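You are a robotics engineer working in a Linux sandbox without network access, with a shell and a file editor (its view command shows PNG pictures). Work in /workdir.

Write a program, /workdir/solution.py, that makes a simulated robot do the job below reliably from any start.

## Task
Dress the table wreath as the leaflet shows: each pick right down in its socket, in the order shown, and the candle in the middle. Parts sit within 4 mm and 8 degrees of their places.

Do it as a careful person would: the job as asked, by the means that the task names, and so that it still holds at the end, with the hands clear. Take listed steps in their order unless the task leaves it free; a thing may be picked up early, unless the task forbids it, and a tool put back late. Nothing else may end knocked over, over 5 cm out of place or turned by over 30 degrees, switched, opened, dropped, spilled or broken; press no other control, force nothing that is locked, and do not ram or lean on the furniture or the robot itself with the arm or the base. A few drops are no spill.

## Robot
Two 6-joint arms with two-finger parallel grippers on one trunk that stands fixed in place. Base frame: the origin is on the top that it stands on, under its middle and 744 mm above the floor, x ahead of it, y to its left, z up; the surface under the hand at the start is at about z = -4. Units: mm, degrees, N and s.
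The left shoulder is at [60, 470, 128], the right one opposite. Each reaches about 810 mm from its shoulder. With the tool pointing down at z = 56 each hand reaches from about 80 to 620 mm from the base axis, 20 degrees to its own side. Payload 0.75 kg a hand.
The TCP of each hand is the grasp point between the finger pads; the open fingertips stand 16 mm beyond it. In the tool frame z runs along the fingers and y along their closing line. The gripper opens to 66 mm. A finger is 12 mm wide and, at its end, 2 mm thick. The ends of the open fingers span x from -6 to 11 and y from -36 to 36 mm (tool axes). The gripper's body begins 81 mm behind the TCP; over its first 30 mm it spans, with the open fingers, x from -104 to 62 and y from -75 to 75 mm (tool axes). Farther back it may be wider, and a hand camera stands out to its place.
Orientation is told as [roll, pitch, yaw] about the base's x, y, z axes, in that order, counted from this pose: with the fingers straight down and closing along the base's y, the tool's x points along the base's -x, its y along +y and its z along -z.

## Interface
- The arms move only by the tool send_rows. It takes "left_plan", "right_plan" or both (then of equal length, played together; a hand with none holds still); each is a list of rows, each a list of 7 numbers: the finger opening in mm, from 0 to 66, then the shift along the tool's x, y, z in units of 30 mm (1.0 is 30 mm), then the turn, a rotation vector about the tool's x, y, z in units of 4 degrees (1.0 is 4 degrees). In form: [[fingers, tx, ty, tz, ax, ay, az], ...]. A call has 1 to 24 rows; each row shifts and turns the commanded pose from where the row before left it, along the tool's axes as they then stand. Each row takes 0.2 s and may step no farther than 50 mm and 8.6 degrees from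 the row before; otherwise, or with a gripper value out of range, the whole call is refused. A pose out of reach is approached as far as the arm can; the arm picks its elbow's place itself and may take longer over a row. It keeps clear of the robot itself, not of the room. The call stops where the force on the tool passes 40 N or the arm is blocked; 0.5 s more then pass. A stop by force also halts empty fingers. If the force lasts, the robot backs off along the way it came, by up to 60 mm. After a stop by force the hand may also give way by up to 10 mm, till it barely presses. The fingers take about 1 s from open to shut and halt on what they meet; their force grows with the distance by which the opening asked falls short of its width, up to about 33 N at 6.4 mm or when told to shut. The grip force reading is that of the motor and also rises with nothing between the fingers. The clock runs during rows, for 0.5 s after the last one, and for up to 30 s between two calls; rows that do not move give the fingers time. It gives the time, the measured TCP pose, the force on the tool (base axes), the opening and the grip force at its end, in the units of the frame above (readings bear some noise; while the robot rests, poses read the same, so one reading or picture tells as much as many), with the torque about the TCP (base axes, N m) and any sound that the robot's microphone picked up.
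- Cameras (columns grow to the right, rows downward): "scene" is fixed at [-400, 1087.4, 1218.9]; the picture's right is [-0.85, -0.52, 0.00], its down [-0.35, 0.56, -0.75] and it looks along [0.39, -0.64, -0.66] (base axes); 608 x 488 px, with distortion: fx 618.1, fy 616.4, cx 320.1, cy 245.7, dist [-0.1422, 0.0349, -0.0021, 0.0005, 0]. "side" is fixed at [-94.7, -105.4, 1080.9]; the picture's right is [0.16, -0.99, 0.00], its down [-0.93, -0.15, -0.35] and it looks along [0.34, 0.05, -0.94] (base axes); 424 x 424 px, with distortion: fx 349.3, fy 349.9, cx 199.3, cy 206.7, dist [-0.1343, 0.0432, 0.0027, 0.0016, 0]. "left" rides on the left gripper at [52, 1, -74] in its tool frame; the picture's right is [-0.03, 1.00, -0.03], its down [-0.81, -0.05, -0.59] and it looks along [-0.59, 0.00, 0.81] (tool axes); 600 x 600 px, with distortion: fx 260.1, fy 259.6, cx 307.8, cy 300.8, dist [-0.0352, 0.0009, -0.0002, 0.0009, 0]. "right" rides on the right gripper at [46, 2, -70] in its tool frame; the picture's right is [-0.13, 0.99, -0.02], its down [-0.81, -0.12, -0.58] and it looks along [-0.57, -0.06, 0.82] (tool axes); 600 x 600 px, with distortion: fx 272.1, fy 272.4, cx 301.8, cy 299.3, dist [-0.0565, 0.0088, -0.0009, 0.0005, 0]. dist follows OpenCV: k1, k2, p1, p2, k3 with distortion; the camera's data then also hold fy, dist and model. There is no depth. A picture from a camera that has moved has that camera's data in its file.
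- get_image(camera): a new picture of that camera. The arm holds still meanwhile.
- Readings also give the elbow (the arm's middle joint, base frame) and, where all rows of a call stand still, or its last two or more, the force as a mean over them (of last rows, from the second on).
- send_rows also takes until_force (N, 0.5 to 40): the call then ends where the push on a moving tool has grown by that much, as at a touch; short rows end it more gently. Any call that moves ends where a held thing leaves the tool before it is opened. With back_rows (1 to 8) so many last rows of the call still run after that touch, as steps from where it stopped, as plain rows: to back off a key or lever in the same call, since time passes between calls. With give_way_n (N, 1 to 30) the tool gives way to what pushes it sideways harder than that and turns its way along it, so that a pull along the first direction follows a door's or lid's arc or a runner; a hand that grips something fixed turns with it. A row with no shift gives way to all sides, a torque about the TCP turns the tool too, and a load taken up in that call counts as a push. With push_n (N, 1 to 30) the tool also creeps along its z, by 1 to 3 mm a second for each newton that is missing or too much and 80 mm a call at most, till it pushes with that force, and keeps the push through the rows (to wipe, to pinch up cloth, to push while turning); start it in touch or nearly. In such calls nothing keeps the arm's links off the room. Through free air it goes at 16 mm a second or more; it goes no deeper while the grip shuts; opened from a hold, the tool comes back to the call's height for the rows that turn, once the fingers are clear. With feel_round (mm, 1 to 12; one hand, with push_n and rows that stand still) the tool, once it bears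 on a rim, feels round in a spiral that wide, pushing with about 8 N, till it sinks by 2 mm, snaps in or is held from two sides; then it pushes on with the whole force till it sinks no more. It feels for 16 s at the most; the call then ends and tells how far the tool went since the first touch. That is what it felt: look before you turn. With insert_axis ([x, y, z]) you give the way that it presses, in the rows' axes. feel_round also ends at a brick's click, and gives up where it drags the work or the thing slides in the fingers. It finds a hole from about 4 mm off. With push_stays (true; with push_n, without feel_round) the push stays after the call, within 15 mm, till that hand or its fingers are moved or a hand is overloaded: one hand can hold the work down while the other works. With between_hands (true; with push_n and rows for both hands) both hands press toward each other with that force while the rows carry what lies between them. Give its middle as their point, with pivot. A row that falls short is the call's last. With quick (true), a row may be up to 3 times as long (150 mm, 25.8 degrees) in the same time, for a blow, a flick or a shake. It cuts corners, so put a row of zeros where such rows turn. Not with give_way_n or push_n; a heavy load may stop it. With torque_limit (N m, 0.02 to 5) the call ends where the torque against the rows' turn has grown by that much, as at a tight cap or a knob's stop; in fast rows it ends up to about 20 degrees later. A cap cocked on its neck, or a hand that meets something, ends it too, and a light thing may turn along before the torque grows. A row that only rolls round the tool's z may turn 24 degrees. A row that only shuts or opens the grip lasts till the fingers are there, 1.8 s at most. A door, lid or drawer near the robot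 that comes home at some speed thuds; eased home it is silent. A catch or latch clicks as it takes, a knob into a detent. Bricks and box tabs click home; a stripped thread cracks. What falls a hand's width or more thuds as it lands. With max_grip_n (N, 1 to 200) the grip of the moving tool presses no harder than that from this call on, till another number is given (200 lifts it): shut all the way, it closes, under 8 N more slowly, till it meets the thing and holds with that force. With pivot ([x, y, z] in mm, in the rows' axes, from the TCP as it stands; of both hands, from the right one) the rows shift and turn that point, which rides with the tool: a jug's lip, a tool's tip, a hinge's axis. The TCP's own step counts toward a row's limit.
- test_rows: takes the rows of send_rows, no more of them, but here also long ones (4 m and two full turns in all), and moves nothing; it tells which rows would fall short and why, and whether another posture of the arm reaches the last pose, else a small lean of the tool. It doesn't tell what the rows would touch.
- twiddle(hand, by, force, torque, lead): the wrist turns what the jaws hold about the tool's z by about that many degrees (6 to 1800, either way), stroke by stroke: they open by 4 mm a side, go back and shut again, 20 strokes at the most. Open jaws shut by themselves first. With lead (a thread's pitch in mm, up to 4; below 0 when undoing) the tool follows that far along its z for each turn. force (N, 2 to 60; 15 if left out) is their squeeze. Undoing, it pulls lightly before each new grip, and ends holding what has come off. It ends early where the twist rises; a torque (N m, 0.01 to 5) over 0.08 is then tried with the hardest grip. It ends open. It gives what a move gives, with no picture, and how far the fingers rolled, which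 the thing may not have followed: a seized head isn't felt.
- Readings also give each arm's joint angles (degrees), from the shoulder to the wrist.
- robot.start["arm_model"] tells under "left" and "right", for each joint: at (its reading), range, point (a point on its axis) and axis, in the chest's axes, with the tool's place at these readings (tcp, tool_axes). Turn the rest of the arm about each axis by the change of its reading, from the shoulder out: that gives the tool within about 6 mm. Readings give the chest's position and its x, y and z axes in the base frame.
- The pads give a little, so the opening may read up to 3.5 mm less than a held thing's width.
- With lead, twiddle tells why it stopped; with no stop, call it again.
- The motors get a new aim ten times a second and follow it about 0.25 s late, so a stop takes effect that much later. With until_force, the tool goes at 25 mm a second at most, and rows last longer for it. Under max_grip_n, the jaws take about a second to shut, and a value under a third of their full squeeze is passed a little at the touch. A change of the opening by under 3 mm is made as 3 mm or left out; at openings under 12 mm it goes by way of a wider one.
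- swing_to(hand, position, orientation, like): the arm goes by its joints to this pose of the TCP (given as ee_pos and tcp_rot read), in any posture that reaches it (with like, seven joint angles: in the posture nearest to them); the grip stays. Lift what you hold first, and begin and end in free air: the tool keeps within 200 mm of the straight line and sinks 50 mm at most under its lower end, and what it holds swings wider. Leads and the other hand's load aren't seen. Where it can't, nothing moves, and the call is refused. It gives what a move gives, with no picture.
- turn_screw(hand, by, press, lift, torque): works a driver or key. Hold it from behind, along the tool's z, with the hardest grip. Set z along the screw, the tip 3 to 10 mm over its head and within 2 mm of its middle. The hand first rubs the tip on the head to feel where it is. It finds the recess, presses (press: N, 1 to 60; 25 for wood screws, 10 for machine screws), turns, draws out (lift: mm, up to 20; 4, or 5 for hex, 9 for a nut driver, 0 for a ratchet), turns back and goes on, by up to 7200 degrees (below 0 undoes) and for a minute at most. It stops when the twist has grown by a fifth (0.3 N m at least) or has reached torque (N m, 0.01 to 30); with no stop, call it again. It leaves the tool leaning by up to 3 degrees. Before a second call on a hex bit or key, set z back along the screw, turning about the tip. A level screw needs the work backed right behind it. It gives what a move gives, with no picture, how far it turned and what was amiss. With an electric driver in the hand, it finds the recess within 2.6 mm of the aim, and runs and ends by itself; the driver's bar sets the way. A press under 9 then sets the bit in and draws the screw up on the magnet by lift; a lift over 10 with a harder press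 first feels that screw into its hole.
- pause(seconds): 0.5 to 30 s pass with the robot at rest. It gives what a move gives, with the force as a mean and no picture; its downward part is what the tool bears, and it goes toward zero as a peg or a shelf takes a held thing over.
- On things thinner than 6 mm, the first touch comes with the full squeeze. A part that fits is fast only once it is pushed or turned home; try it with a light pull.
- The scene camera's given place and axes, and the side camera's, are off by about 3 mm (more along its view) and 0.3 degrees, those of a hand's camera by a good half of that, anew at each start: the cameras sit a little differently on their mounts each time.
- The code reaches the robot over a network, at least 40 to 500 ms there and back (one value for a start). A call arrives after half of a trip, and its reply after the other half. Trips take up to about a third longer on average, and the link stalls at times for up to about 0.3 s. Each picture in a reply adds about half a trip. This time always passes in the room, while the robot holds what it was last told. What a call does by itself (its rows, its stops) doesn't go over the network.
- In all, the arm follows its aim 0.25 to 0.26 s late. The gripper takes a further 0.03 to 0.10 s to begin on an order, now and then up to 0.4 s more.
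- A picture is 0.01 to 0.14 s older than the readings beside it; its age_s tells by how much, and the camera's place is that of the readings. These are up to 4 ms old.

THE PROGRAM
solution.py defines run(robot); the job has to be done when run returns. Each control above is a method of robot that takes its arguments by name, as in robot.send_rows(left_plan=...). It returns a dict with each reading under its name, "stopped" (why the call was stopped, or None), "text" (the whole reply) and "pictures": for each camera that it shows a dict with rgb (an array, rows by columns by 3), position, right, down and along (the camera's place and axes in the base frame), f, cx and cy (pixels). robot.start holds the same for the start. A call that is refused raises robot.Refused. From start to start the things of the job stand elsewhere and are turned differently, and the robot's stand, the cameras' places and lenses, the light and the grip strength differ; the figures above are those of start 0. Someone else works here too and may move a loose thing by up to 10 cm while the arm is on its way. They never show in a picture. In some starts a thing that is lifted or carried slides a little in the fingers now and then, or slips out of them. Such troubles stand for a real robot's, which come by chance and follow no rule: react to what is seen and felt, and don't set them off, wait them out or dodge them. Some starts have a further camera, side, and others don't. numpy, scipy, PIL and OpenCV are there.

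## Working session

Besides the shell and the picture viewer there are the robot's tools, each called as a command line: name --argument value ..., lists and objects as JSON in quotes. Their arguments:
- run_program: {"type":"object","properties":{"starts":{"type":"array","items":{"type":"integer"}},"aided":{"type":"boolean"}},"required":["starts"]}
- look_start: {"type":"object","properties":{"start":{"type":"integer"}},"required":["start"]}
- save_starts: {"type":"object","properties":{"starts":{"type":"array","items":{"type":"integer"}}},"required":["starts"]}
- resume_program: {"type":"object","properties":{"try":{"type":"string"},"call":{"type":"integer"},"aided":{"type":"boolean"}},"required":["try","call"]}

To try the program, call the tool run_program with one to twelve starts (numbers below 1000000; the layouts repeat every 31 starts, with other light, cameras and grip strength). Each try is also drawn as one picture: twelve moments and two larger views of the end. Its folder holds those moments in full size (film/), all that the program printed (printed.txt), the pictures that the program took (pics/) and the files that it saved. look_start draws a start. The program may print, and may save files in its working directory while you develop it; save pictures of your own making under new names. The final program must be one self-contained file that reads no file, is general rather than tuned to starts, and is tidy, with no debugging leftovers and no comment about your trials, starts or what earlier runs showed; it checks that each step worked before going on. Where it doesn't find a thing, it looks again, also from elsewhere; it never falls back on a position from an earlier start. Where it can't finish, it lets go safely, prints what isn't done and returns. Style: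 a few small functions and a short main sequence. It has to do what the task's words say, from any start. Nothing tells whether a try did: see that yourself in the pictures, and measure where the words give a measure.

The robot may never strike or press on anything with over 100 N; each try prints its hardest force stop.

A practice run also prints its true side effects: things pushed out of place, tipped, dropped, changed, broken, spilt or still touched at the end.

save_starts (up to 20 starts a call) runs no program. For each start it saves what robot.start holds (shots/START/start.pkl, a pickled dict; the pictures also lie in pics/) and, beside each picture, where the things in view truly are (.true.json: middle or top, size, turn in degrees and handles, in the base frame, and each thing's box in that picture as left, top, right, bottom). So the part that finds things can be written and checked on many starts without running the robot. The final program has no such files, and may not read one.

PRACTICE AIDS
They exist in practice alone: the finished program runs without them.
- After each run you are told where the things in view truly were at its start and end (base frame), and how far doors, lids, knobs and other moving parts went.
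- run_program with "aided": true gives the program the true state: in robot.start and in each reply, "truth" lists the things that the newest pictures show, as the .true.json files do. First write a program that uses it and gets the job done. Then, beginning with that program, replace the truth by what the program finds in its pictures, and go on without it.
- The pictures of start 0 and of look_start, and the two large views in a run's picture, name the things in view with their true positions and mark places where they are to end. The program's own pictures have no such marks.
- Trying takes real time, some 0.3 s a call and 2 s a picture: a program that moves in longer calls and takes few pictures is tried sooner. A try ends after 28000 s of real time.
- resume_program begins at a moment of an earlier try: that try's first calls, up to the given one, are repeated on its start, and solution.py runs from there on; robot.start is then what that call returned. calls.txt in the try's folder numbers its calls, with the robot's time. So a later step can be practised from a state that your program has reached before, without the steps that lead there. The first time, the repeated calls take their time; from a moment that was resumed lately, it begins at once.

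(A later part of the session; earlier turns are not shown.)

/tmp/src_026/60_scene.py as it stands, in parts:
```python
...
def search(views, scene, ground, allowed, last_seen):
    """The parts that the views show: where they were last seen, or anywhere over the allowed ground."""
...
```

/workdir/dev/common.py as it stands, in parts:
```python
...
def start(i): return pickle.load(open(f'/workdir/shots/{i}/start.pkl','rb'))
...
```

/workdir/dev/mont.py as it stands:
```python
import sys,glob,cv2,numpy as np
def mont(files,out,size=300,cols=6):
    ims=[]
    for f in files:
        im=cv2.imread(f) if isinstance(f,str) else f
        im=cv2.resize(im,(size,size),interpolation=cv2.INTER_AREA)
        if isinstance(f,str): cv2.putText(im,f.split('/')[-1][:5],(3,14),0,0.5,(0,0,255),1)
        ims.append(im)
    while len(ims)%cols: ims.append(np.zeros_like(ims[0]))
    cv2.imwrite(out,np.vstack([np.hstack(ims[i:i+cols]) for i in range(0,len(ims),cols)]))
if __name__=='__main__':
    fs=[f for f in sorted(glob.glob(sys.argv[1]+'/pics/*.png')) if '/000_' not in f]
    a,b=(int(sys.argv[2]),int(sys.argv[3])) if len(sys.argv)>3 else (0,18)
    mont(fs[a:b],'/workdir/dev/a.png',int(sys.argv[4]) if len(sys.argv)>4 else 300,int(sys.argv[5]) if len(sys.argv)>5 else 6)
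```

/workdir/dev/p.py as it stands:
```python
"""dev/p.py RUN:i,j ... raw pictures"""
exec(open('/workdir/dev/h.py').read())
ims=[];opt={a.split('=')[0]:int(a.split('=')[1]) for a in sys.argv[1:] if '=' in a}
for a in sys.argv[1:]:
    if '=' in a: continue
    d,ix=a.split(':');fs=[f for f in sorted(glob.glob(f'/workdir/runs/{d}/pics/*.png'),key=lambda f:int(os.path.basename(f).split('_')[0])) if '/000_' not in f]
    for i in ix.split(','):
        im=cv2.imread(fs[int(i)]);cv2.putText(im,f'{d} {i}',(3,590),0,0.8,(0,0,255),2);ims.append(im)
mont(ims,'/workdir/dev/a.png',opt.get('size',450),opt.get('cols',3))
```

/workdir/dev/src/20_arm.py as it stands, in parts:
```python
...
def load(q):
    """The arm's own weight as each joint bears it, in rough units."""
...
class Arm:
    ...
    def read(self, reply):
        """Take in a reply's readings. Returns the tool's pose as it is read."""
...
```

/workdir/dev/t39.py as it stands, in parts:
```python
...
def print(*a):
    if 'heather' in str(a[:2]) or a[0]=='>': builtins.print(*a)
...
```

run_program --starts '[415,416,417,418,419,420,421,423]'

```text
start 415: the program ran to its end; ended at 1334 s after 849 calls; force stops 0; side effects: none; picture: runs/047_start415/film.png
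truly, at the start (base frame, mm): straw wreath middle [393.0, -50.0, 26.0], turned -93.0 degrees; pumpkin pick middle [199.0, 154.0, 35.0], turned -158.0 degrees; pine cone pick middle [185.0, -235.0, 17.0], turned 7.0 degrees; gourd pick middle [468.0, -378.0, 41.0], turned 166.0 degrees; heather pick middle [473.0, -289.0, 55.0], turned 5.0 degrees; pumpkin pick middle [388.0, -373.0, 39.0], turned 73.0 degrees; pine cone pick middle [377.0, 277.0, 48.0], turned 92.0 degrees; gourd pick middle [250.0, -320.0, 37.0], turned -96.0 degrees; heather pick middle [548.0, 179.0, 12.0], turned -36.0 degrees; pumpkin pick middle [397.0, 192.0, 39.0], turned 45.0 degrees; pine cone pick middle [456.0, 295.0, 48.0], turned 110.0 degrees; gourd pick middle [284.0, 182.0, 35.0], turned -91.0 degrees; heather pick middle [395.0, -284.0, 55.0], turned -14.0 degrees; pillar candle middle [368.0, -442.0, 42.0], turned -161.0 degrees; pick holder middle [387.0, 235.0, 14.0], turned -77.0 degrees; pick holder middle [390.0, -330.0, 14.0], turned -93.0 degrees
truly, at the end (base frame, mm): straw wreath middle [393.0, -50.0, 26.0], turned -93.0 degrees; pumpkin pick middle [498.0, 4.0, 56.0], turned 137.0 degrees; pine cone pick middle [447.0, -156.0, 66.0], turned 66.0 degrees; gourd pick middle [493.0, -115.0, 58.0], turned 161.0 degrees; heather pick middle [329.0, -148.0, 72.0], turned -94.0 degrees; pumpkin pick middle [386.0, -168.0, 56.0], turned -16.0 degrees; pine cone pick middle [458.0, 49.0, 66.0], turned 37.0 degrees; gourd pick middle [286.0, -103.0, 58.0], turned -125.0 degrees; heather pick middle [510.0, -55.0, 72.0], turned 132.0 degrees; pumpkin pick middle [294.0, 16.0, 56.0], turned -105.0 degrees; pine cone pick middle [275.0, -42.0, 66.0], turned 90.0 degrees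; gourd pick middle [400.0, 69.0, 58.0], turned -125.0 degrees; heather pick middle [342.0, 56.0, 72.0], turned 74.0 degrees; pillar candle middle [394.0, -50.0, 64.0], turned 14.0 degrees; pick holder middle [390.0, -330.0, 14.0], turned -94.0 degrees; pick holder middle [387.0, 235.0, 14.0], turned -77.0 degrees
Trouble: stopped in row 21 (left hand): the held thing left the tool; the commanded pose is now the measured one.
Done: the wreath is dressed.

start 416: the program ran to its end; ended at 1070 s after 753 calls; force stops 0; side effects: none; picture: runs/047_start416/film.png
truly, at the start (base frame, mm): straw wreath middle [271.0, 48.0, 17.0], turned -105.0 degrees; pumpkin pick middle [364.0, -369.0, 24.0], turned -66.0 degrees; pine cone pick middle [157.0, -215.0, 8.0], turned -37.0 degrees; gourd pick middle [308.0, -224.0, 30.0], turned 47.0 degrees; heather pick middle [486.0, -199.0, 4.0], turned -110.0 degrees; pumpkin pick middle [378.0, -228.0, 28.0], turned -40.0 degrees; pine cone pick middle [223.0, 356.0, 36.0], turned 113.0 degrees; gourd pick middle [240.0, -146.0, 30.0], turned 135.0 degrees; heather pick middle [376.0, 349.0, 4.0], turned -172.0 degrees; pumpkin pick middle [242.0, 282.0, 28.0], turned 128.0 degrees; pine cone pick middle [332.0, 444.0, 8.0], turned -108.0 degrees; gourd pick middle [173.0, 265.0, 30.0], turned -160.0 degrees; heather pick middle [313.0, -150.0, 42.0], turned -6.0 degrees; pillar candle middle [63.0, 291.0, 31.0], turned 31.0 degrees; pick holder middle [309.0, -187.0, 6.0], turned -93.0 degrees; pick holder middle [232.0, 319.0, 6.0], turned -76.0 degrees
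truly, at the end (base frame, mm): straw wreath middle [271.0, 48.0, 17.0], turned -105.0 degrees; pumpkin pick middle [196.0, 122.0, 43.0], turned -109.0 degrees; pine cone pick middle [299.0, -52.0, 51.0], turned 78.0 degrees; gourd pick middle [345.0, -25.0, 45.0], turned -80.0 degrees; heather pick middle [373.0, 21.0, 57.0], turned 179.0 degrees; pumpkin pick middle [244.0, -52.0, 43.0], turned -144.0 degrees; pine cone pick middle [344.0, 123.0, 51.0], turned -129.0 degrees; gourd pick middle [170.0, 21.0, 45.0], turned -100.0 degrees; heather pick middle [242.0, 147.0, 57.0], turned 120.0 degrees; pumpkin pick middle [372.0, 77.0, 43.0], turned 1.0 degrees; pine cone pick middle [170.0, 75.0, 51.0], turned -68.0 degrees; gourd pick middle [297.0, 149.0, 45.0], turned -175.0 degrees; heather pick middle [197.0, -25.0, 57.0], turned -3.0 degrees; pillar candle middle [271.0, 49.0, 50.0], turned -119.0 degrees; pick holder middle [232.0, 320.0, 6.0], turned -76.0 degrees; pick holder middle [309.0, -187.0, 6.0], turned -93.0 degrees
Done: the wreath is dressed.

start 417: the program ran to its end; ended at 1382 s after 1074 calls; force stops 0; side effects: none; picture: runs/047_start417/film.png
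truly, at the start (base frame, mm): straw wreath middle [326.0, 1.0, 20.0], turned -81.0 degrees; pumpkin pick middle [264.0, 374.0, 29.0], turned -1.0 degrees; pine cone pick middle [142.0, -257.0, 12.0], turned -164.0 degrees; gourd pick middle [266.0, -294.0, 34.0], turned -116.0 degrees; heather pick middle [400.0, -220.0, 7.0], turned 4.0 degrees; pumpkin pick middle [353.0, 208.0, 33.0], turned -155.0 degrees; pine cone pick middle [367.0, 289.0, 41.0], turned 75.0 degrees; gourd pick middle [104.0, -66.0, 30.0], turned 101.0 degrees; heather pick middle [491.0, 215.0, 7.0], turned 3.0 degrees; pumpkin pick middle [364.0, -403.0, 29.0], turned -70.0 degrees; pine cone pick middle [443.0, 275.0, 41.0], turned 28.0 degrees; gourd pick middle [118.0, 173.0, 30.0], turned -73.0 degrees; heather pick middle [281.0, -216.0, 48.0], turned -19.0 degrees; pillar candle middle [222.0, -382.0, 36.0], turned -156.0 degrees; pick holder middle [273.0, -254.0, 9.0], turned -99.0 degrees; pick holder middle [360.0, 248.0, 9.0], turned -100.0 degrees
truly, at the end (base frame, mm): straw wreath middle [326.0, 1.0, 20.0], turned -81.0 degrees; pumpkin pick middle [412.0, 73.0, 49.0], turned 19.0 degrees; pine cone pick middle [398.0, -86.0, 58.0], turned 83.0 degrees; gourd pick middle [431.0, -38.0, 51.0], turned -154.0 degrees; heather pick middle [286.0, -103.0, 64.0], turned -57.0 degrees; pumpkin pick middle [220.0, 40.0, 49.0], turned 67.0 degrees; pine cone pick middle [366.0, 107.0, 58.0], turned 31.0 degrees; gourd pick middle [239.0, -70.0, 51.0], turned -158.0 degrees; heather pick middle [437.0, 20.0, 64.0], turned -5.0 degrees; pumpkin pick middle [345.0, -109.0, 49.0], turned -171.0 degrees; pine cone pick middle [215.0, -17.0, 58.0], turned -114.0 degrees; gourd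 pick middle [306.0, 113.0, 51.0], turned 90.0 degrees; heather pick middle [256.0, 88.0, 64.0], turned -102.0 degrees; pillar candle middle [326.0, 0.0, 56.0], turned 79.0 degrees; pick holder middle [259.0, -252.0, 9.0], turned -97.0 degrees; pick holder middle [360.0, 248.0, 9.0], turned -100.0 degrees
Trouble: stopped in row 7 (left hand): the held thing left the tool; the commanded pose is now the measured one.
Trouble: the heather was missed.
Done: the wreath is dressed.

start 418: the program ran to its end; ended at 1158 s after 768 calls; force stops 0; side effects: none; picture: runs/047_start418/film.png
truly, at the start (base frame, mm): straw wreath middle [324.0, 48.0, 26.0], turned -91.0 degrees; pumpkin pick middle [175.0, 332.0, 38.0], turned -8.0 degrees; pine cone pick middle [184.0, -227.0, 16.0], turned -115.0 degrees; gourd pick middle [277.0, 276.0, 40.0], turned -46.0 degrees; heather pick middle [552.0, -250.0, 12.0], turned -33.0 degrees; pumpkin pick middle [288.0, -185.0, 38.0], turned -163.0 degrees; pine cone pick middle [251.0, 357.0, 47.0], turned -152.0 degrees; gourd pick middle [367.0, -271.0, 40.0], turned 67.0 degrees; heather pick middle [458.0, 315.0, 12.0], turned 4.0 degrees; pumpkin pick middle [120.0, -322.0, 34.0], turned -20.0 degrees; pine cone pick middle [410.0, 449.0, 26.0], turned -176.0 degrees; gourd pick middle [201.0, 251.0, 40.0], turned 72.0 degrees; heather pick middle [370.0, -183.0, 54.0], turned -10.0 degrees; pillar candle middle [382.0, -345.0, 42.0], turned 132.0 degrees; pick holder middle [264.0, 317.0, 13.0], turned -72.0 degrees; pick holder middle [367.0, -228.0, 13.0], turned -90.0 degrees
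truly, at the end (base frame, mm): straw wreath middle [324.0, 48.0, 26.0], turned -91.0 degrees; pumpkin pick middle [426.0, 105.0, 55.0], turned -173.0 degrees; pine cone pick middle [381.0, -54.0, 64.0], turned 78.0 degrees; gourd pick middle [425.0, -12.0, 57.0], turned 146.0 degrees; heather pick middle [443.0, 45.0, 71.0], turned 164.0 degrees; pumpkin pick middle [322.0, -70.0, 55.0], turned -143.0 degrees; pine cone pick middle [206.0, 49.0, 64.0], turned 31.0 degrees; gourd pick middle [222.0, -10.0, 57.0], turned 81.0 degrees; heather pick middle [268.0, 151.0, 71.0], turned 107.0 degrees; pumpkin pick middle [224.0, 108.0, 55.0], turned 178.0 degrees; pine cone pick middle [384.0, 148.0, 64.0], turned -51.0 degrees; gourd pick middle [327.0, 165.0, 57.0], turned 54.0 degrees; heather pick middle [266.0, -52.0, 71.0], turned -98.0 degrees; pillar candle middle [325.0, 48.0, 63.0], turned 51.0 degrees; pick holder middle [264.0, 317.0, 13.0], turned -72.0 degrees; pick holder middle [367.0, -228.0, 13.0], turned -90.0 degrees
Done: the wreath is dressed.

start 419: the program ran to its end; ended at 2159 s after 1776 calls; force stops 0; side effects: none; picture: runs/047_start419/film.png
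truly, at the start (base frame, mm): straw wreath middle [354.0, 3.0, 20.0], turned -91.0 degrees; pumpkin pick middle [280.0, -399.0, 28.0], turned 158.0 degrees; pine cone pick middle [99.0, -101.0, 12.0], turned -41.0 degrees; gourd pick middle [266.0, -273.0, 33.0], turned -138.0 degrees; heather pick middle [470.0, -254.0, 8.0], turned 85.0 degrees; pumpkin pick middle [358.0, 301.0, 32.0], turned 111.0 degrees; pine cone pick middle [367.0, 227.0, 40.0], turned -89.0 degrees; gourd pick middle [427.0, 310.0, 33.0], turned -4.0 degrees; heather pick middle [497.0, 209.0, 8.0], turned 169.0 degrees; pumpkin pick middle [411.0, -371.0, 28.0], turned 178.0 degrees; pine cone pick middle [213.0, -185.0, 40.0], turned 179.0 degrees; gourd pick middle [297.0, 219.0, 33.0], turned 175.0 degrees; heather pick middle [280.0, -198.0, 45.0], turned -22.0 degrees; pillar candle middle [304.0, 370.0, 34.0], turned 38.0 degrees; pick holder middle [274.0, -237.0, 10.0], turned -102.0 degrees; pick holder middle [362.0, 264.0, 10.0], turned -83.0 degrees
truly, at the end (base frame, mm): straw wreath middle [354.0, 3.0, 20.0], turned -91.0 degrees; pumpkin pick middle [280.0, -399.0, 28.0], turned 158.0 degrees; pine cone pick middle [99.0, -101.0, 12.0], turned -41.0 degrees; gourd pick middle [266.0, -273.0, 33.0], turned -138.0 degrees; heather pick middle [470.0, -254.0, 8.0], turned 85.0 degrees; pumpkin pick middle [358.0, 301.0, 32.0], turned 111.0 degrees; pine cone pick middle [367.0, 227.0, 40.0], turned -89.0 degrees; gourd pick middle [427.0, 310.0, 33.0], turned -4.0 degrees; heather pick middle [497.0, 209.0, 8.0], turned 169.0 degrees; pumpkin pick middle [411.0, -371.0, 28.0], turned 178.0 degrees; pine cone pick middle [213.0, -185.0, 40.0], turned 179.0 degrees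; gourd pick middle [297.0, 219.0, 33.0], turned 175.0 degrees; heather pick middle [280.0, -198.0, 45.0], turned -22.0 degrees; pillar candle middle [304.0, 370.0, 34.0], turned 38.0 degrees; pick holder middle [274.0, -237.0, 10.0], turned -102.0 degrees; pick holder middle [362.0, 264.0, 10.0], turned -83.0 degrees
Trouble: the wreath is not seen.
Trouble: the wreath is not seen.
Trouble: the wreath is not seen.
Trouble: the wreath is not seen.
Trouble: the wreath is not seen.
Trouble: the wreath is not seen.
Trouble: the wreath is not seen.
Trouble: the wreath is not seen.
Trouble: the wreath is not seen.
Trouble: the wreath is not seen.
Trouble: the wreath is not seen.
Trouble: the wreath is not seen.
Trouble: the wreath is not seen.
Trouble: the wreath is not seen.
Trouble: the wreath is not seen.
Trouble: the wreath is not seen.
Trouble: the wreath is not seen.
Trouble: the wreath is not seen.
Trouble: the wreath is not seen.
Trouble: the wreath is not seen.
Trouble: the wreath is not seen.
Trouble: the wreath is not seen.
Trouble: the wreath is not seen.
Trouble: the wreath is not seen.
Not done: the table could not be looked over.

start 420: the program ran to its end; ended at 994 s after 781 calls; force stops 0; side effects: none; picture: runs/047_start420/film.png
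truly, at the start (base frame, mm): straw wreath middle [298.0, -49.0, 19.0], turned -92.0 degrees; pumpkin pick middle [229.0, -401.0, 26.0], turned 116.0 degrees; pine cone pick middle [47.0, -298.0, 10.0], turned 10.0 degrees; gourd pick middle [363.0, 190.0, 32.0], turned -161.0 degrees; heather pick middle [423.0, -251.0, 44.0], turned 37.0 degrees; pumpkin pick middle [361.0, -339.0, 30.0], turned -74.0 degrees; pine cone pick middle [385.0, 264.0, 38.0], turned -81.0 degrees; gourd pick middle [88.0, -139.0, 28.0], turned -10.0 degrees; heather pick middle [505.0, 192.0, 6.0], turned -13.0 degrees; pumpkin pick middle [432.0, -330.0, 30.0], turned -51.0 degrees; pine cone pick middle [454.0, 243.0, 38.0], turned -165.0 degrees; gourd pick middle [294.0, 210.0, 32.0], turned -157.0 degrees; heather pick middle [353.0, -260.0, 44.0], turned -3.0 degrees; pillar candle middle [172.0, 284.0, 33.0], turned -143.0 degrees; pick holder middle [356.0, -301.0, 8.0], turned -83.0 degrees; pick holder middle [374.0, 227.0, 8.0], turned -107.0 degrees
truly, at the end (base frame, mm): straw wreath middle [298.0, -49.0, 19.0], turned -92.0 degrees; pumpkin pick middle [392.0, 0.0, 46.0], turned 92.0 degrees; pine cone pick middle [347.0, -144.0, 54.0], turned 104.0 degrees; gourd pick middle [302.0, 57.0, 47.0], turned -178.0 degrees; heather pick middle [404.0, -53.0, 60.0], turned -2.0 degrees; pumpkin pick middle [208.0, 7.0, 46.0], turned -50.0 degrees; pine cone pick middle [191.0, -46.0, 54.0], turned -46.0 degrees; gourd pick middle [387.0, -106.0, 47.0], turned -86.0 degrees; heather pick middle [249.0, 46.0, 60.0], turned -18.0 degrees; pumpkin pick middle [293.0, -155.0, 46.0], turned -175.0 degrees; pine cone pick middle [354.0, 40.0, 54.0], turned 167.0 degrees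; gourd pick middle [205.0, -99.0, 47.0], turned 150.0 degrees; heather pick middle [241.0, -139.0, 60.0], turned 16.0 degrees; pillar candle middle [297.0, -50.0, 52.0], turned -82.0 degrees; pick holder middle [356.0, -301.0, 8.0], turned -83.0 degrees; pick holder middle [374.0, 227.0, 8.0], turned -107.0 degrees
Done: the wreath is dressed.

start 421: the program ran to its end; ended at 1505 s after 1057 calls; force stops 0; side effects: none; picture: runs/047_start421/film.png
truly, at the start (base frame, mm): straw wreath middle [351.0, 31.0, 25.0], turned -82.0 degrees; pumpkin pick middle [156.0, 230.0, 33.0], turned 127.0 degrees; pine cone pick middle [147.0, -281.0, 15.0], turned 14.0 degrees; gourd pick middle [357.0, 258.0, 39.0], turned -122.0 degrees; heather pick middle [394.0, -241.0, 53.0], turned 7.0 degrees; pumpkin pick middle [278.0, 272.0, 38.0], turned -158.0 degrees; pine cone pick middle [372.0, 342.0, 47.0], turned 43.0 degrees; gourd pick middle [84.0, -164.0, 35.0], turned -159.0 degrees; heather pick middle [507.0, 149.0, 11.0], turned 28.0 degrees; pumpkin pick middle [285.0, -291.0, 38.0], turned 18.0 degrees; pine cone pick middle [519.0, 270.0, 14.0], turned 99.0 degrees; gourd pick middle [359.0, -322.0, 39.0], turned 21.0 degrees; heather pick middle [322.0, -210.0, 53.0], turned -33.0 degrees; pillar candle middle [197.0, -452.0, 41.0], turned 102.0 degrees; pick holder middle [364.0, 300.0, 13.0], turned -100.0 degrees; pick holder middle [303.0, -251.0, 13.0], turned -113.0 degrees
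truly, at the end (base frame, mm): straw wreath middle [351.0, 31.0, 25.0], turned -82.0 degrees; pumpkin pick middle [242.0, 74.0, 55.0], turned 168.0 degrees; pine cone pick middle [424.0, -61.0, 64.0], turned 89.0 degrees; gourd pick middle [258.0, -42.0, 56.0], turned 174.0 degrees; heather pick middle [309.0, -78.0, 70.0], turned 66.0 degrees; pumpkin pick middle [443.0, 104.0, 55.0], turned 82.0 degrees; pine cone pick middle [235.0, 14.0, 64.0], turned 48.0 degrees; gourd pick middle [334.0, 147.0, 56.0], turned -174.0 degrees; heather pick middle [467.0, 49.0, 70.0], turned -82.0 degrees; pumpkin pick middle [368.0, -85.0, 55.0], turned -110.0 degrees; pine cone pick middle [394.0, 140.0, 64.0], turned -99.0 degrees; gourd pick middle [460.0, -13.0, 56.0], turned 94.0 degrees; heather pick middle [278.0, 122.0, 70.0], turned 55.0 degrees; pillar candle middle [351.0, 31.0, 62.0], turned -27.0 degrees; pick holder middle [364.0, 300.0, 13.0], turned -100.0 degrees; pick holder middle [303.0, -251.0, 13.0], turned -113.0 degrees
Trouble: the gourd is not where it was.
Trouble: the heather has left the hand.
Done: the wreath is dressed.

start 423: the program ran to its end; ended at 958 s after 756 calls; force stops 0; side effects: none; picture: runs/047_start423/film.png
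truly, at the start (base frame, mm): straw wreath middle [339.0, -23.0, 21.0], turned -91.0 degrees; pumpkin pick middle [601.0, -261.0, 29.0], turned -66.0 degrees; pine cone pick middle [275.0, -338.0, 43.0], turned -151.0 degrees; gourd pick middle [333.0, 191.0, 36.0], turned 41.0 degrees; heather pick middle [417.0, -222.0, 49.0], turned 36.0 degrees; pumpkin pick middle [354.0, -323.0, 34.0], turned -108.0 degrees; pine cone pick middle [324.0, 277.0, 43.0], turned -13.0 degrees; gourd pick middle [259.0, -254.0, 36.0], turned -113.0 degrees; heather pick middle [412.0, 198.0, 49.0], turned -164.0 degrees; pumpkin pick middle [96.0, 170.0, 29.0], turned -72.0 degrees; pine cone pick middle [404.0, 286.0, 43.0], turned -85.0 degrees; gourd pick middle [321.0, -445.0, 31.0], turned 82.0 degrees; heather pick middle [340.0, -237.0, 49.0], turned 1.0 degrees; pillar candle middle [79.0, 336.0, 37.0], turned 115.0 degrees; pick holder middle [328.0, 234.0, 9.0], turned -84.0 degrees; pick holder middle [346.0, -281.0, 9.0], turned -79.0 degrees
truly, at the end (base frame, mm): straw wreath middle [339.0, -23.0, 21.0], turned -91.0 degrees; pumpkin pick middle [239.0, 39.0, 51.0], turned -105.0 degrees; pine cone pick middle [397.0, -126.0, 60.0], turned -87.0 degrees; gourd pick middle [342.0, 96.0, 53.0], turned 11.0 degrees; heather pick middle [458.0, -24.0, 67.0], turned 21.0 degrees; pumpkin pick middle [337.0, -141.0, 51.0], turned 110.0 degrees; pine cone pick middle [221.0, -20.0, 60.0], turned -11.0 degrees; gourd pick middle [237.0, -80.0, 53.0], turned 33.0 degrees; heather pick middle [283.0, 80.0, 67.0], turned 169.0 degrees; pumpkin pick middle [443.0, 35.0, 51.0], turned 18.0 degrees; pine cone pick middle [400.0, 79.0, 60.0], turned 15.0 degrees; gourd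 pick middle [440.0, -83.0, 53.0], turned 73.0 degrees; heather pick middle [279.0, -125.0, 67.0], turned 143.0 degrees; pillar candle middle [340.0, -22.0, 59.0], turned 108.0 degrees; pick holder middle [346.0, -281.0, 9.0], turned -79.0 degrees; pick holder middle [328.0, 234.0, 9.0], turned -84.0 degrees
Done: the wreath is dressed.
```

save_starts --starts '[419,417]'

```text
shots/419: start.pkl, pics/000_scene.true.json, pics/000_right.true.json, pics/000_left.true.json, pics/000_side.true.json
shots/417: start.pkl, pics/000_scene.true.json, pics/000_right.true.json, pics/000_left.true.json, pics/000_side.true.json
```

```bash
cd /workdir && python3 dev/p.py 047_start419:5,6,7,16,17,18 size=480 cols=3
```

```text
(no output)
```

View /workdir/dev/a.png

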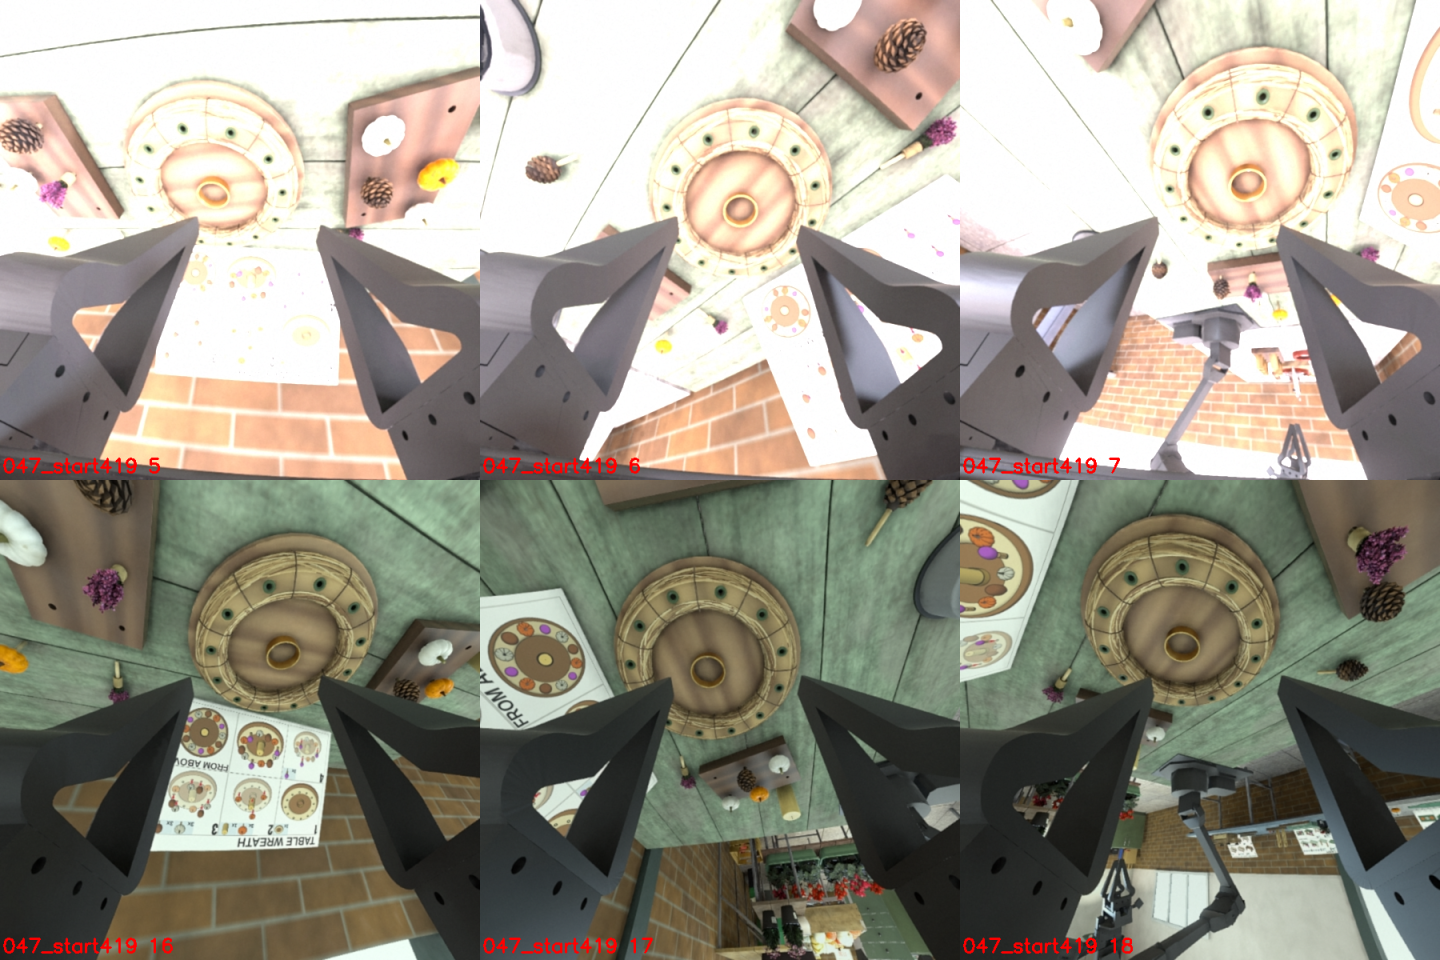

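```bash
cd /workdir && cat shots/419/pics/000_left.json | head -c 900; echo; python3 - <<'E'
exec(open('/workdir/dev/h.py').read())
st=pickle.load(open('shots/419/start.pkl','rb'));print(st['text'][:900])
fs=sorted(glob.glob('runs/047_start419/pics/*left.png'),key=lambda f:int(os.path.basename(f).split('_')[0]))
print([int(cv2.imread(f).mean()) for f in fs[:13]],[int(cv2.imread(f).mean()) for f in fs[-11:]])
mont([cv2.resize(cv2.imread(f),(600,600)) for f in sorted(glob.glob('shots/419/pics/*.png'))]+[cv2.imread(f) for f in fs[1:5]],'/workdir/dev/a.png',380,4)
R=[]
for d in sorted(glob.glob('runs/0[2-4]*')):
    for c in('left','right'):
        fs=sorted(glob.glob(f'{d}/pics/*{c}.png'),key=lambda f:int(os.path.basename(f).split('_')[0]))
        if len(fs)>11:
            im=cv2.imread(fs[7])[:260];R.append((d.split('start')[1]+c[0],int(np.median(im[...,1])),round(float((im.max(-1)>250).mean()),2),int(cv2.imread(fs[0]).mean())))
R=sorted({r[0]:r for r in R}.values(),key=lambda r:r[1]);print(len(R),R[:8],R[-14:])
E
```

```text
{"position": [297.2, 46.0, 296.8], "right": [-0.0519, 0.998, -0.035], "down": [0.8287, 0.0626, 0.5561], "along": [0.5573, -0.0001, -0.8303], "f": 255.0, "cx": 306.3, "cy": 313.3, "fy": 255.0, "dist": [-0.0484, 0.005, -0.0009, 0.0003, 0], "model": "radial", "age_s": 0.046}
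t: 0.0
left_ee_pos: [351.0, 50.2, 220.3]
left_tcp_rot: [0.7, 0.4, 0.0]
left_contact_force: [0.4, -0.9, 0.6]
left_torque: [0.01, 0.06, 0.02]
left_opening: 66.0
left_finger_force: 0.1
left_joint angles: [55.3, 36.5, 0.0, 36.8, 0.0, 107.6, 55.2]
left_elbow: [189.0, 283.9, 334.0]
right_ee_pos: [334.2, -251.7, 270.0]
right_tcp_rot: [-0.5, 0.6, 0.1]
right_contact_force: [-0.3, -0.4, -1.1]
right_torque: [-0.03, -0.05, -0.04]
right_opening: 66.0
right_finger_force: 0.1
right_joint angles: [38.5, -0.7, 0.0, 82.9, 0.0, 98.6, 38.4]
right_elbow: [104.0, -434.9, 429.0]
chest position: [-0.1, 0.1, 128.1]
chest axes: [[1.0, 0.0, 0.0], [0.0, 1.0, 0.0], [0.0, 0.0, 1.0]]
[198, 202, 203, 196, 191, 192, 199, 194, 201, 201, 195, 206, 202] [198, 209, 200, 200, 206, 203, 200, 211, 204, 198, 203]
196 [('380r', 83, 0.0, 77), ('349r', 91, 0.0, 85), ('420l', 92, 0.0, 83), ('373r', 94, 0.0, 92), ('382l', 94, 0.0, 73), ('105l', 96, 0.0, 82), ('351l', 97, 0.01, 87), ('349l', 98, 0.0, 85)] [('325l', 144, 0.0, 103), ('338l', 144, 0.0, 107), ('336l', 146, 0.0, 123), ('416r', 146, 0.0, 113), ('101r', 147, 0.0, 105), ('414r', 147, 0.03, 111), ('423l', 147, 0.0, 109), ('407r', 149, 0.0, 115), ('408r', 150, 0.05, 128), ('417l', 157, 0.03, 118), ('101l', 163, 0.09, 110), ('338r', 163, 0.0, 117), ('216r', 172, 0.06, 110), ('419l', 253, 0.63, 198)]
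```

View /workdir/dev/a.png

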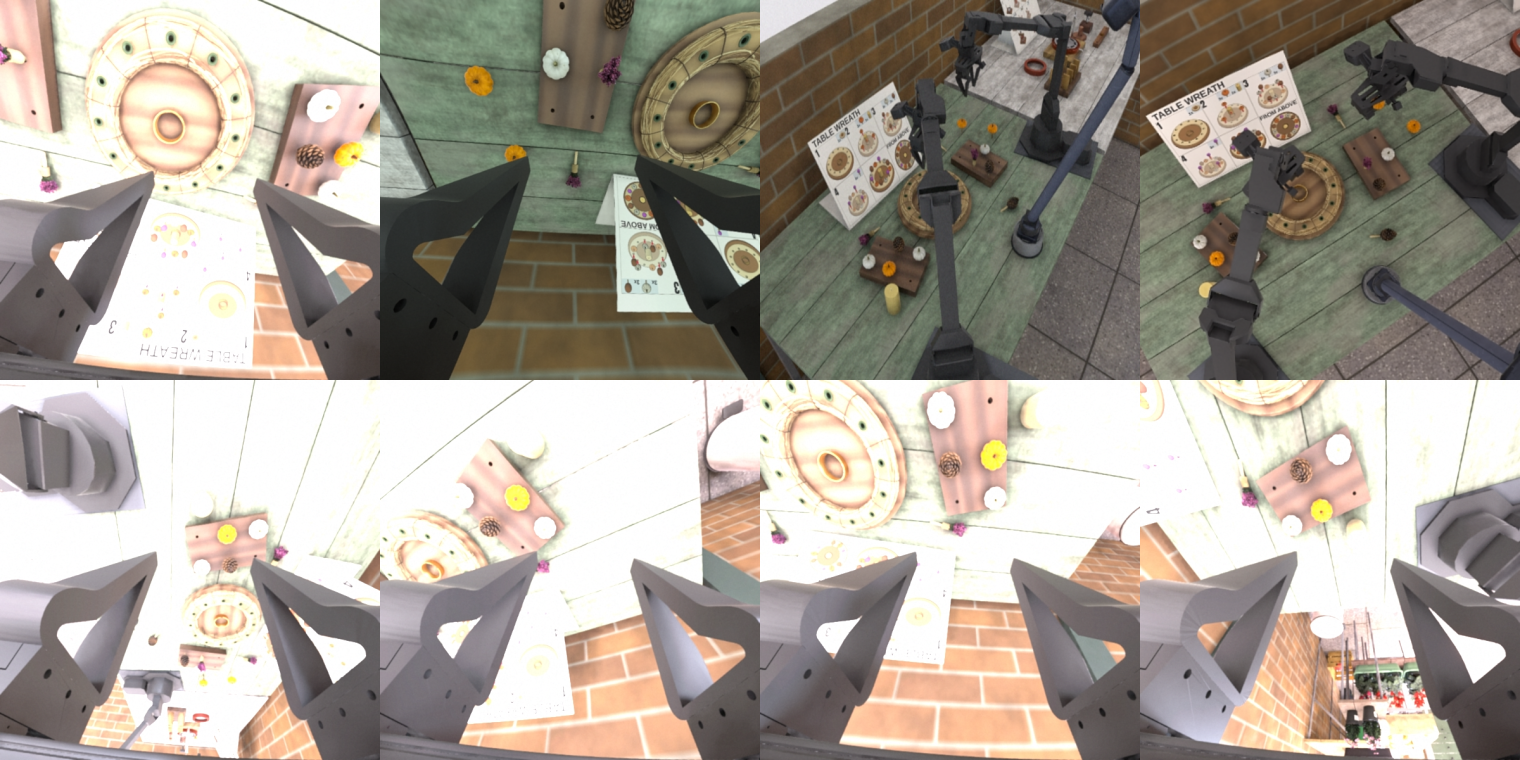

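save_starts --starts '[5007,5038,5069,5100,5131,5162,5193,5224,5255,5286,5317,5348,5379,5410,5441,5472,5503,5534,5565,5596]'

```text
shots/5007: start.pkl, pics/000_scene.true.json, pics/000_right.true.json, pics/000_left.true.json, pics/000_side.true.json
shots/5038: start.pkl, pics/000_scene.true.json, pics/000_right.true.json, pics/000_left.true.json, pics/000_side.true.json
shots/5069: start.pkl, pics/000_scene.true.json, pics/000_right.true.json, pics/000_left.true.json, pics/000_side.true.json
shots/5100: start.pkl, pics/000_scene.true.json, pics/000_right.true.json, pics/000_left.true.json, pics/000_side.true.json
shots/5131: start.pkl, pics/000_scene.true.json, pics/000_right.true.json, pics/000_left.true.json, pics/000_side.true.json
shots/5162: start.pkl, pics/000_scene.true.json, pics/000_right.true.json, pics/000_left.true.json, pics/000_side.true.json
shots/5193: start.pkl, pics/000_scene.true.json, pics/000_right.true.json, pics/000_left.true.json, pics/000_side.true.json
shots/5224: start.pkl, pics/000_scene.true.json, pics/000_right.true.json, pics/000_left.true.json, pics/000_side.true.json
shots/5255: start.pkl, pics/000_scene.true.json, pics/000_right.true.json, pics/000_left.true.json, pics/000_side.true.json
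shots/5286: start.pkl, pics/000_scene.true.json, pics/000_right.true.json, pics/000_left.true.json, pics/000_side.true.json
shots/5317: start.pkl, pics/000_scene.true.json, pics/000_right.true.json, pics/000_left.true.json, pics/000_side.true.json
shots/5348: start.pkl, pics/000_scene.true.json, pics/000_right.true.json, pics/000_left.true.json, pics/000_side.true.json
shots/5379: start.pkl, pics/000_scene.true.json, pics/000_right.true.json, pics/000_left.true.json, pics/000_side.true.json
shots/5410: start.pkl, pics/000_scene.true.json, pics/000_right.true.json, pics/000_left.true.json, pics/000_side.true.json
shots/5441: start.pkl, pics/000_scene.true.json, pics/000_right.true.json, pics/000_left.true.json, pics/000_side.true.json
shots/5472: start.pkl, pics/000_scene.true.json, pics/000_right.true.json, pics/000_left.true.json, pics/000_side.true.json
shots/5503: start.pkl, pics/000_scene.true.json, pics/000_right.true.json, pics/000_left.true.json, pics/000_side.true.json
shots/5534: start.pkl, pics/000_scene.true.json, pics/000_right.true.json, pics/000_left.true.json, pics/000_side.true.json
shots/5565: start.pkl, pics/000_scene.true.json, pics/000_right.true.json, pics/000_left.true.json, pics/000_side.true.json
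shots/5596: start.pkl, pics/000_scene.true.json, pics/000_right.true.json, pics/000_left.true.json, pics/000_side.true.json
```

save_starts --starts '[6000,6001,6002,6003,6004,6005,6006,6007,6008,6009,6010,6011,6012,6013,6014,6015,6016,6017,6018,6019]'

```text
shots/6000: start.pkl, pics/000_scene.true.json, pics/000_right.true.json, pics/000_left.true.json, pics/000_side.true.json
shots/6001: start.pkl, pics/000_scene.true.json, pics/000_right.true.json, pics/000_left.true.json, pics/000_side.true.json
shots/6002: start.pkl, pics/000_scene.true.json, pics/000_right.true.json, pics/000_left.true.json, pics/000_side.true.json
shots/6003: start.pkl, pics/000_scene.true.json, pics/000_right.true.json, pics/000_left.true.json, pics/000_side.true.json
shots/6004: start.pkl, pics/000_scene.true.json, pics/000_right.true.json, pics/000_left.true.json, pics/000_side.true.json
shots/6005: start.pkl, pics/000_scene.true.json, pics/000_right.true.json, pics/000_left.true.json, pics/000_side.true.json
shots/6006: start.pkl, pics/000_scene.true.json, pics/000_right.true.json, pics/000_left.true.json, pics/000_side.true.json
shots/6007: start.pkl, pics/000_scene.true.json, pics/000_right.true.json, pics/000_left.true.json, pics/000_side.true.json
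shots/6008: start.pkl, pics/000_scene.true.json, pics/000_right.true.json, pics/000_left.true.json, pics/000_side.true.json
shots/6009: start.pkl, pics/000_scene.true.json, pics/000_right.true.json, pics/000_left.true.json, pics/000_side.true.json
shots/6010: start.pkl, pics/000_scene.true.json, pics/000_right.true.json, pics/000_left.true.json, pics/000_side.true.json
shots/6011: start.pkl, pics/000_scene.true.json, pics/000_right.true.json, pics/000_left.true.json, pics/000_side.true.json
shots/6012: start.pkl, pics/000_scene.true.json, pics/000_right.true.json, pics/000_left.true.json, pics/000_side.true.json
shots/6013: start.pkl, pics/000_scene.true.json, pics/000_right.true.json, pics/000_left.true.json, pics/000_side.true.json
shots/6014: start.pkl, pics/000_scene.true.json, pics/000_right.true.json, pics/000_left.true.json, pics/000_side.true.json
shots/6015: start.pkl, pics/000_scene.true.json, pics/000_right.true.json, pics/000_left.true.json, pics/000_side.true.json
shots/6016: start.pkl, pics/000_scene.true.json, pics/000_right.true.json, pics/000_left.true.json, pics/000_side.true.json
shots/6017: start.pkl, pics/000_scene.true.json, pics/000_right.true.json, pics/000_left.true.json, pics/000_side.true.json
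shots/6018: start.pkl, pics/000_scene.true.json, pics/000_right.true.json, pics/000_left.true.json, pics/000_side.true.json
shots/6019: start.pkl, pics/000_scene.true.json, pics/000_right.true.json, pics/000_left.true.json, pics/000_side.true.json
```

save_starts --starts '[6020,6021,6022,6023,6024,6025,6026,6027,6028,6029,6030,6031,6032,6033,6034,6035,6036,6037,6038,6039]'

```text
shots/6020: start.pkl, pics/000_scene.true.json, pics/000_right.true.json, pics/000_left.true.json, pics/000_side.true.json
shots/6021: start.pkl, pics/000_scene.true.json, pics/000_right.true.json, pics/000_left.true.json, pics/000_side.true.json
shots/6022: start.pkl, pics/000_scene.true.json, pics/000_right.true.json, pics/000_left.true.json, pics/000_side.true.json
shots/6023: start.pkl, pics/000_scene.true.json, pics/000_right.true.json, pics/000_left.true.json, pics/000_side.true.json
shots/6024: start.pkl, pics/000_scene.true.json, pics/000_right.true.json, pics/000_left.true.json, pics/000_side.true.json
shots/6025: start.pkl, pics/000_scene.true.json, pics/000_right.true.json, pics/000_left.true.json, pics/000_side.true.json
shots/6026: start.pkl, pics/000_scene.true.json, pics/000_right.true.json, pics/000_left.true.json, pics/000_side.true.json
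shots/6027: start.pkl, pics/000_scene.true.json, pics/000_right.true.json, pics/000_left.true.json, pics/000_side.true.json
shots/6028: start.pkl, pics/000_scene.true.json, pics/000_right.true.json, pics/000_left.true.json, pics/000_side.true.json
shots/6029: start.pkl, pics/000_scene.true.json, pics/000_right.true.json, pics/000_left.true.json, pics/000_side.true.json
shots/6030: start.pkl, pics/000_scene.true.json, pics/000_right.true.json, pics/000_left.true.json, pics/000_side.true.json
shots/6031: start.pkl, pics/000_scene.true.json, pics/000_right.true.json, pics/000_left.true.json, pics/000_side.true.json
shots/6032: start.pkl, pics/000_scene.true.json, pics/000_right.true.json, pics/000_left.true.json, pics/000_side.true.json
shots/6033: start.pkl, pics/000_scene.true.json, pics/000_right.true.json, pics/000_left.true.json, pics/000_side.true.json
shots/6034: start.pkl, pics/000_scene.true.json, pics/000_right.true.json, pics/000_left.true.json, pics/000_side.true.json
shots/6035: start.pkl, pics/000_scene.true.json, pics/000_right.true.json, pics/000_left.true.json, pics/000_side.true.json
shots/6036: start.pkl, pics/000_scene.true.json, pics/000_right.true.json, pics/000_left.true.json, pics/000_side.true.json
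shots/6037: start.pkl, pics/000_scene.true.json, pics/000_right.true.json, pics/000_left.true.json, pics/000_side.true.json
shots/6038: start.pkl, pics/000_scene.true.json, pics/000_right.true.json, pics/000_left.true.json, pics/000_side.true.json
shots/6039: start.pkl, pics/000_scene.true.json, pics/000_right.true.json, pics/000_left.true.json, pics/000_side.true.json
```

save_starts --starts '[6040,6041,6042,6043,6044,6045,6046,6047,6048,6049,6050,6051,6052,6053,6054,6055,6056,6057,6058,6059]'

```text
shots/6040: start.pkl, pics/000_scene.true.json, pics/000_right.true.json, pics/000_left.true.json, pics/000_side.true.json
shots/6041: start.pkl, pics/000_scene.true.json, pics/000_right.true.json, pics/000_left.true.json, pics/000_side.true.json
shots/6042: start.pkl, pics/000_scene.true.json, pics/000_right.true.json, pics/000_left.true.json, pics/000_side.true.json
shots/6043: start.pkl, pics/000_scene.true.json, pics/000_right.true.json, pics/000_left.true.json, pics/000_side.true.json
shots/6044: start.pkl, pics/000_scene.true.json, pics/000_right.true.json, pics/000_left.true.json, pics/000_side.true.json
shots/6045: start.pkl, pics/000_scene.true.json, pics/000_right.true.json, pics/000_left.true.json, pics/000_side.true.json
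shots/6046: start.pkl, pics/000_scene.true.json, pics/000_right.true.json, pics/000_left.true.json, pics/000_side.true.json
shots/6047: start.pkl, pics/000_scene.true.json, pics/000_right.true.json, pics/000_left.true.json, pics/000_side.true.json
shots/6048: start.pkl, pics/000_scene.true.json, pics/000_right.true.json, pics/000_left.true.json, pics/000_side.true.json
shots/6049: start.pkl, pics/000_scene.true.json, pics/000_right.true.json, pics/000_left.true.json, pics/000_side.true.json
shots/6050: start.pkl, pics/000_scene.true.json, pics/000_right.true.json, pics/000_left.true.json, pics/000_side.true.json
shots/6051: start.pkl, pics/000_scene.true.json, pics/000_right.true.json, pics/000_left.true.json, pics/000_side.true.json
shots/6052: start.pkl, pics/000_scene.true.json, pics/000_right.true.json, pics/000_left.true.json, pics/000_side.true.json
shots/6053: start.pkl, pics/000_scene.true.json, pics/000_right.true.json, pics/000_left.true.json, pics/000_side.true.json
shots/6054: start.pkl, pics/000_scene.true.json, pics/000_right.true.json, pics/000_left.true.json, pics/000_side.true.json
shots/6055: start.pkl, pics/000_scene.true.json, pics/000_right.true.json, pics/000_left.true.json, pics/000_side.true.json
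shots/6056: start.pkl, pics/000_scene.true.json, pics/000_right.true.json, pics/000_left.true.json, pics/000_side.true.json
shots/6057: start.pkl, pics/000_scene.true.json, pics/000_right.true.json, pics/000_left.true.json, pics/000_side.true.json
shots/6058: start.pkl, pics/000_scene.true.json, pics/000_right.true.json, pics/000_left.true.json, pics/000_side.true.json
shots/6059: start.pkl, pics/000_scene.true.json, pics/000_right.true.json, pics/000_left.true.json, pics/000_side.true.json
```

```bash
cd /workdir && cat > dev/expo.py <<'E'
import glob,cv2,numpy as np,re
R={}
for f in glob.glob('shots/*/pics/000_*.png')+glob.glob('runs/*/pics/000_*.png'):
    s=int(re.search(r'(\d+)/pics',f).group(1));c=f.split('_')[-1][:-4]
    if (s,c) not in R: im=cv2.imread(f);R[s,c]=(int(im.mean()),round(float((im[:260].max(-1)>250).mean()),2))
print(len({s for s,c in R}),'starts')
for c in('left','right','scene','side'):
    L=sorted((v,s,s%31) for (s,k),v in R.items() if k==c);print(c,len(L),L[:3],L[-7:])
E
python3 dev/expo.py
```

```text
219 starts
left 219 [((73, 0.0), 382, 10), ((77, 0.0), 6019, 5), ((78, 0.0), 5348, 16)] [((119, 0.0), 6003, 20), ((119, 0.0), 6031, 17), ((119, 0.01), 32, 1), ((123, 0.0), 336, 26), ((123, 0.01), 344, 3), ((129, 0.02), 6046, 1), ((198, 0.71), 419, 16)]
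right 219 [((63, 0.0), 6054, 9), ((77, 0.0), 380, 8), ((78, 0.0), 6019, 5)] [((117, 0.01), 6026, 12), ((119, 0.0), 28, 28), ((119, 0.0), 32, 1), ((119, 0.12), 18, 18), ((128, 0.0), 408, 5), ((128, 0.1), 174, 19), ((129, 0.01), 6021, 7)]
scene 219 [((56, 0.0), 196, 10), ((77, 0.0), 6026, 12), ((78, 0.0), 333, 23)] [((116, 0.03), 19, 19), ((116, 0.14), 335, 25), ((116, 0.16), 400, 28), ((117, 0.06), 5007, 16), ((119, 0.01), 410, 7), ((119, 0.13), 6042, 28), ((181, 0.11), 200, 14)]
side 219 [((74, 0.0), 420, 17), ((76, 0.0), 6009, 26), ((78, 0.0), 6032, 18)] [((117, 0.03), 6045, 0), ((118, 0.0), 94, 1), ((120, 0.0), 5, 5), ((121, 0.0), 197, 11), ((133, 0.0), 6048, 3), ((139, 0.07), 311, 1), ((140, 0.04), 171, 16)]
```

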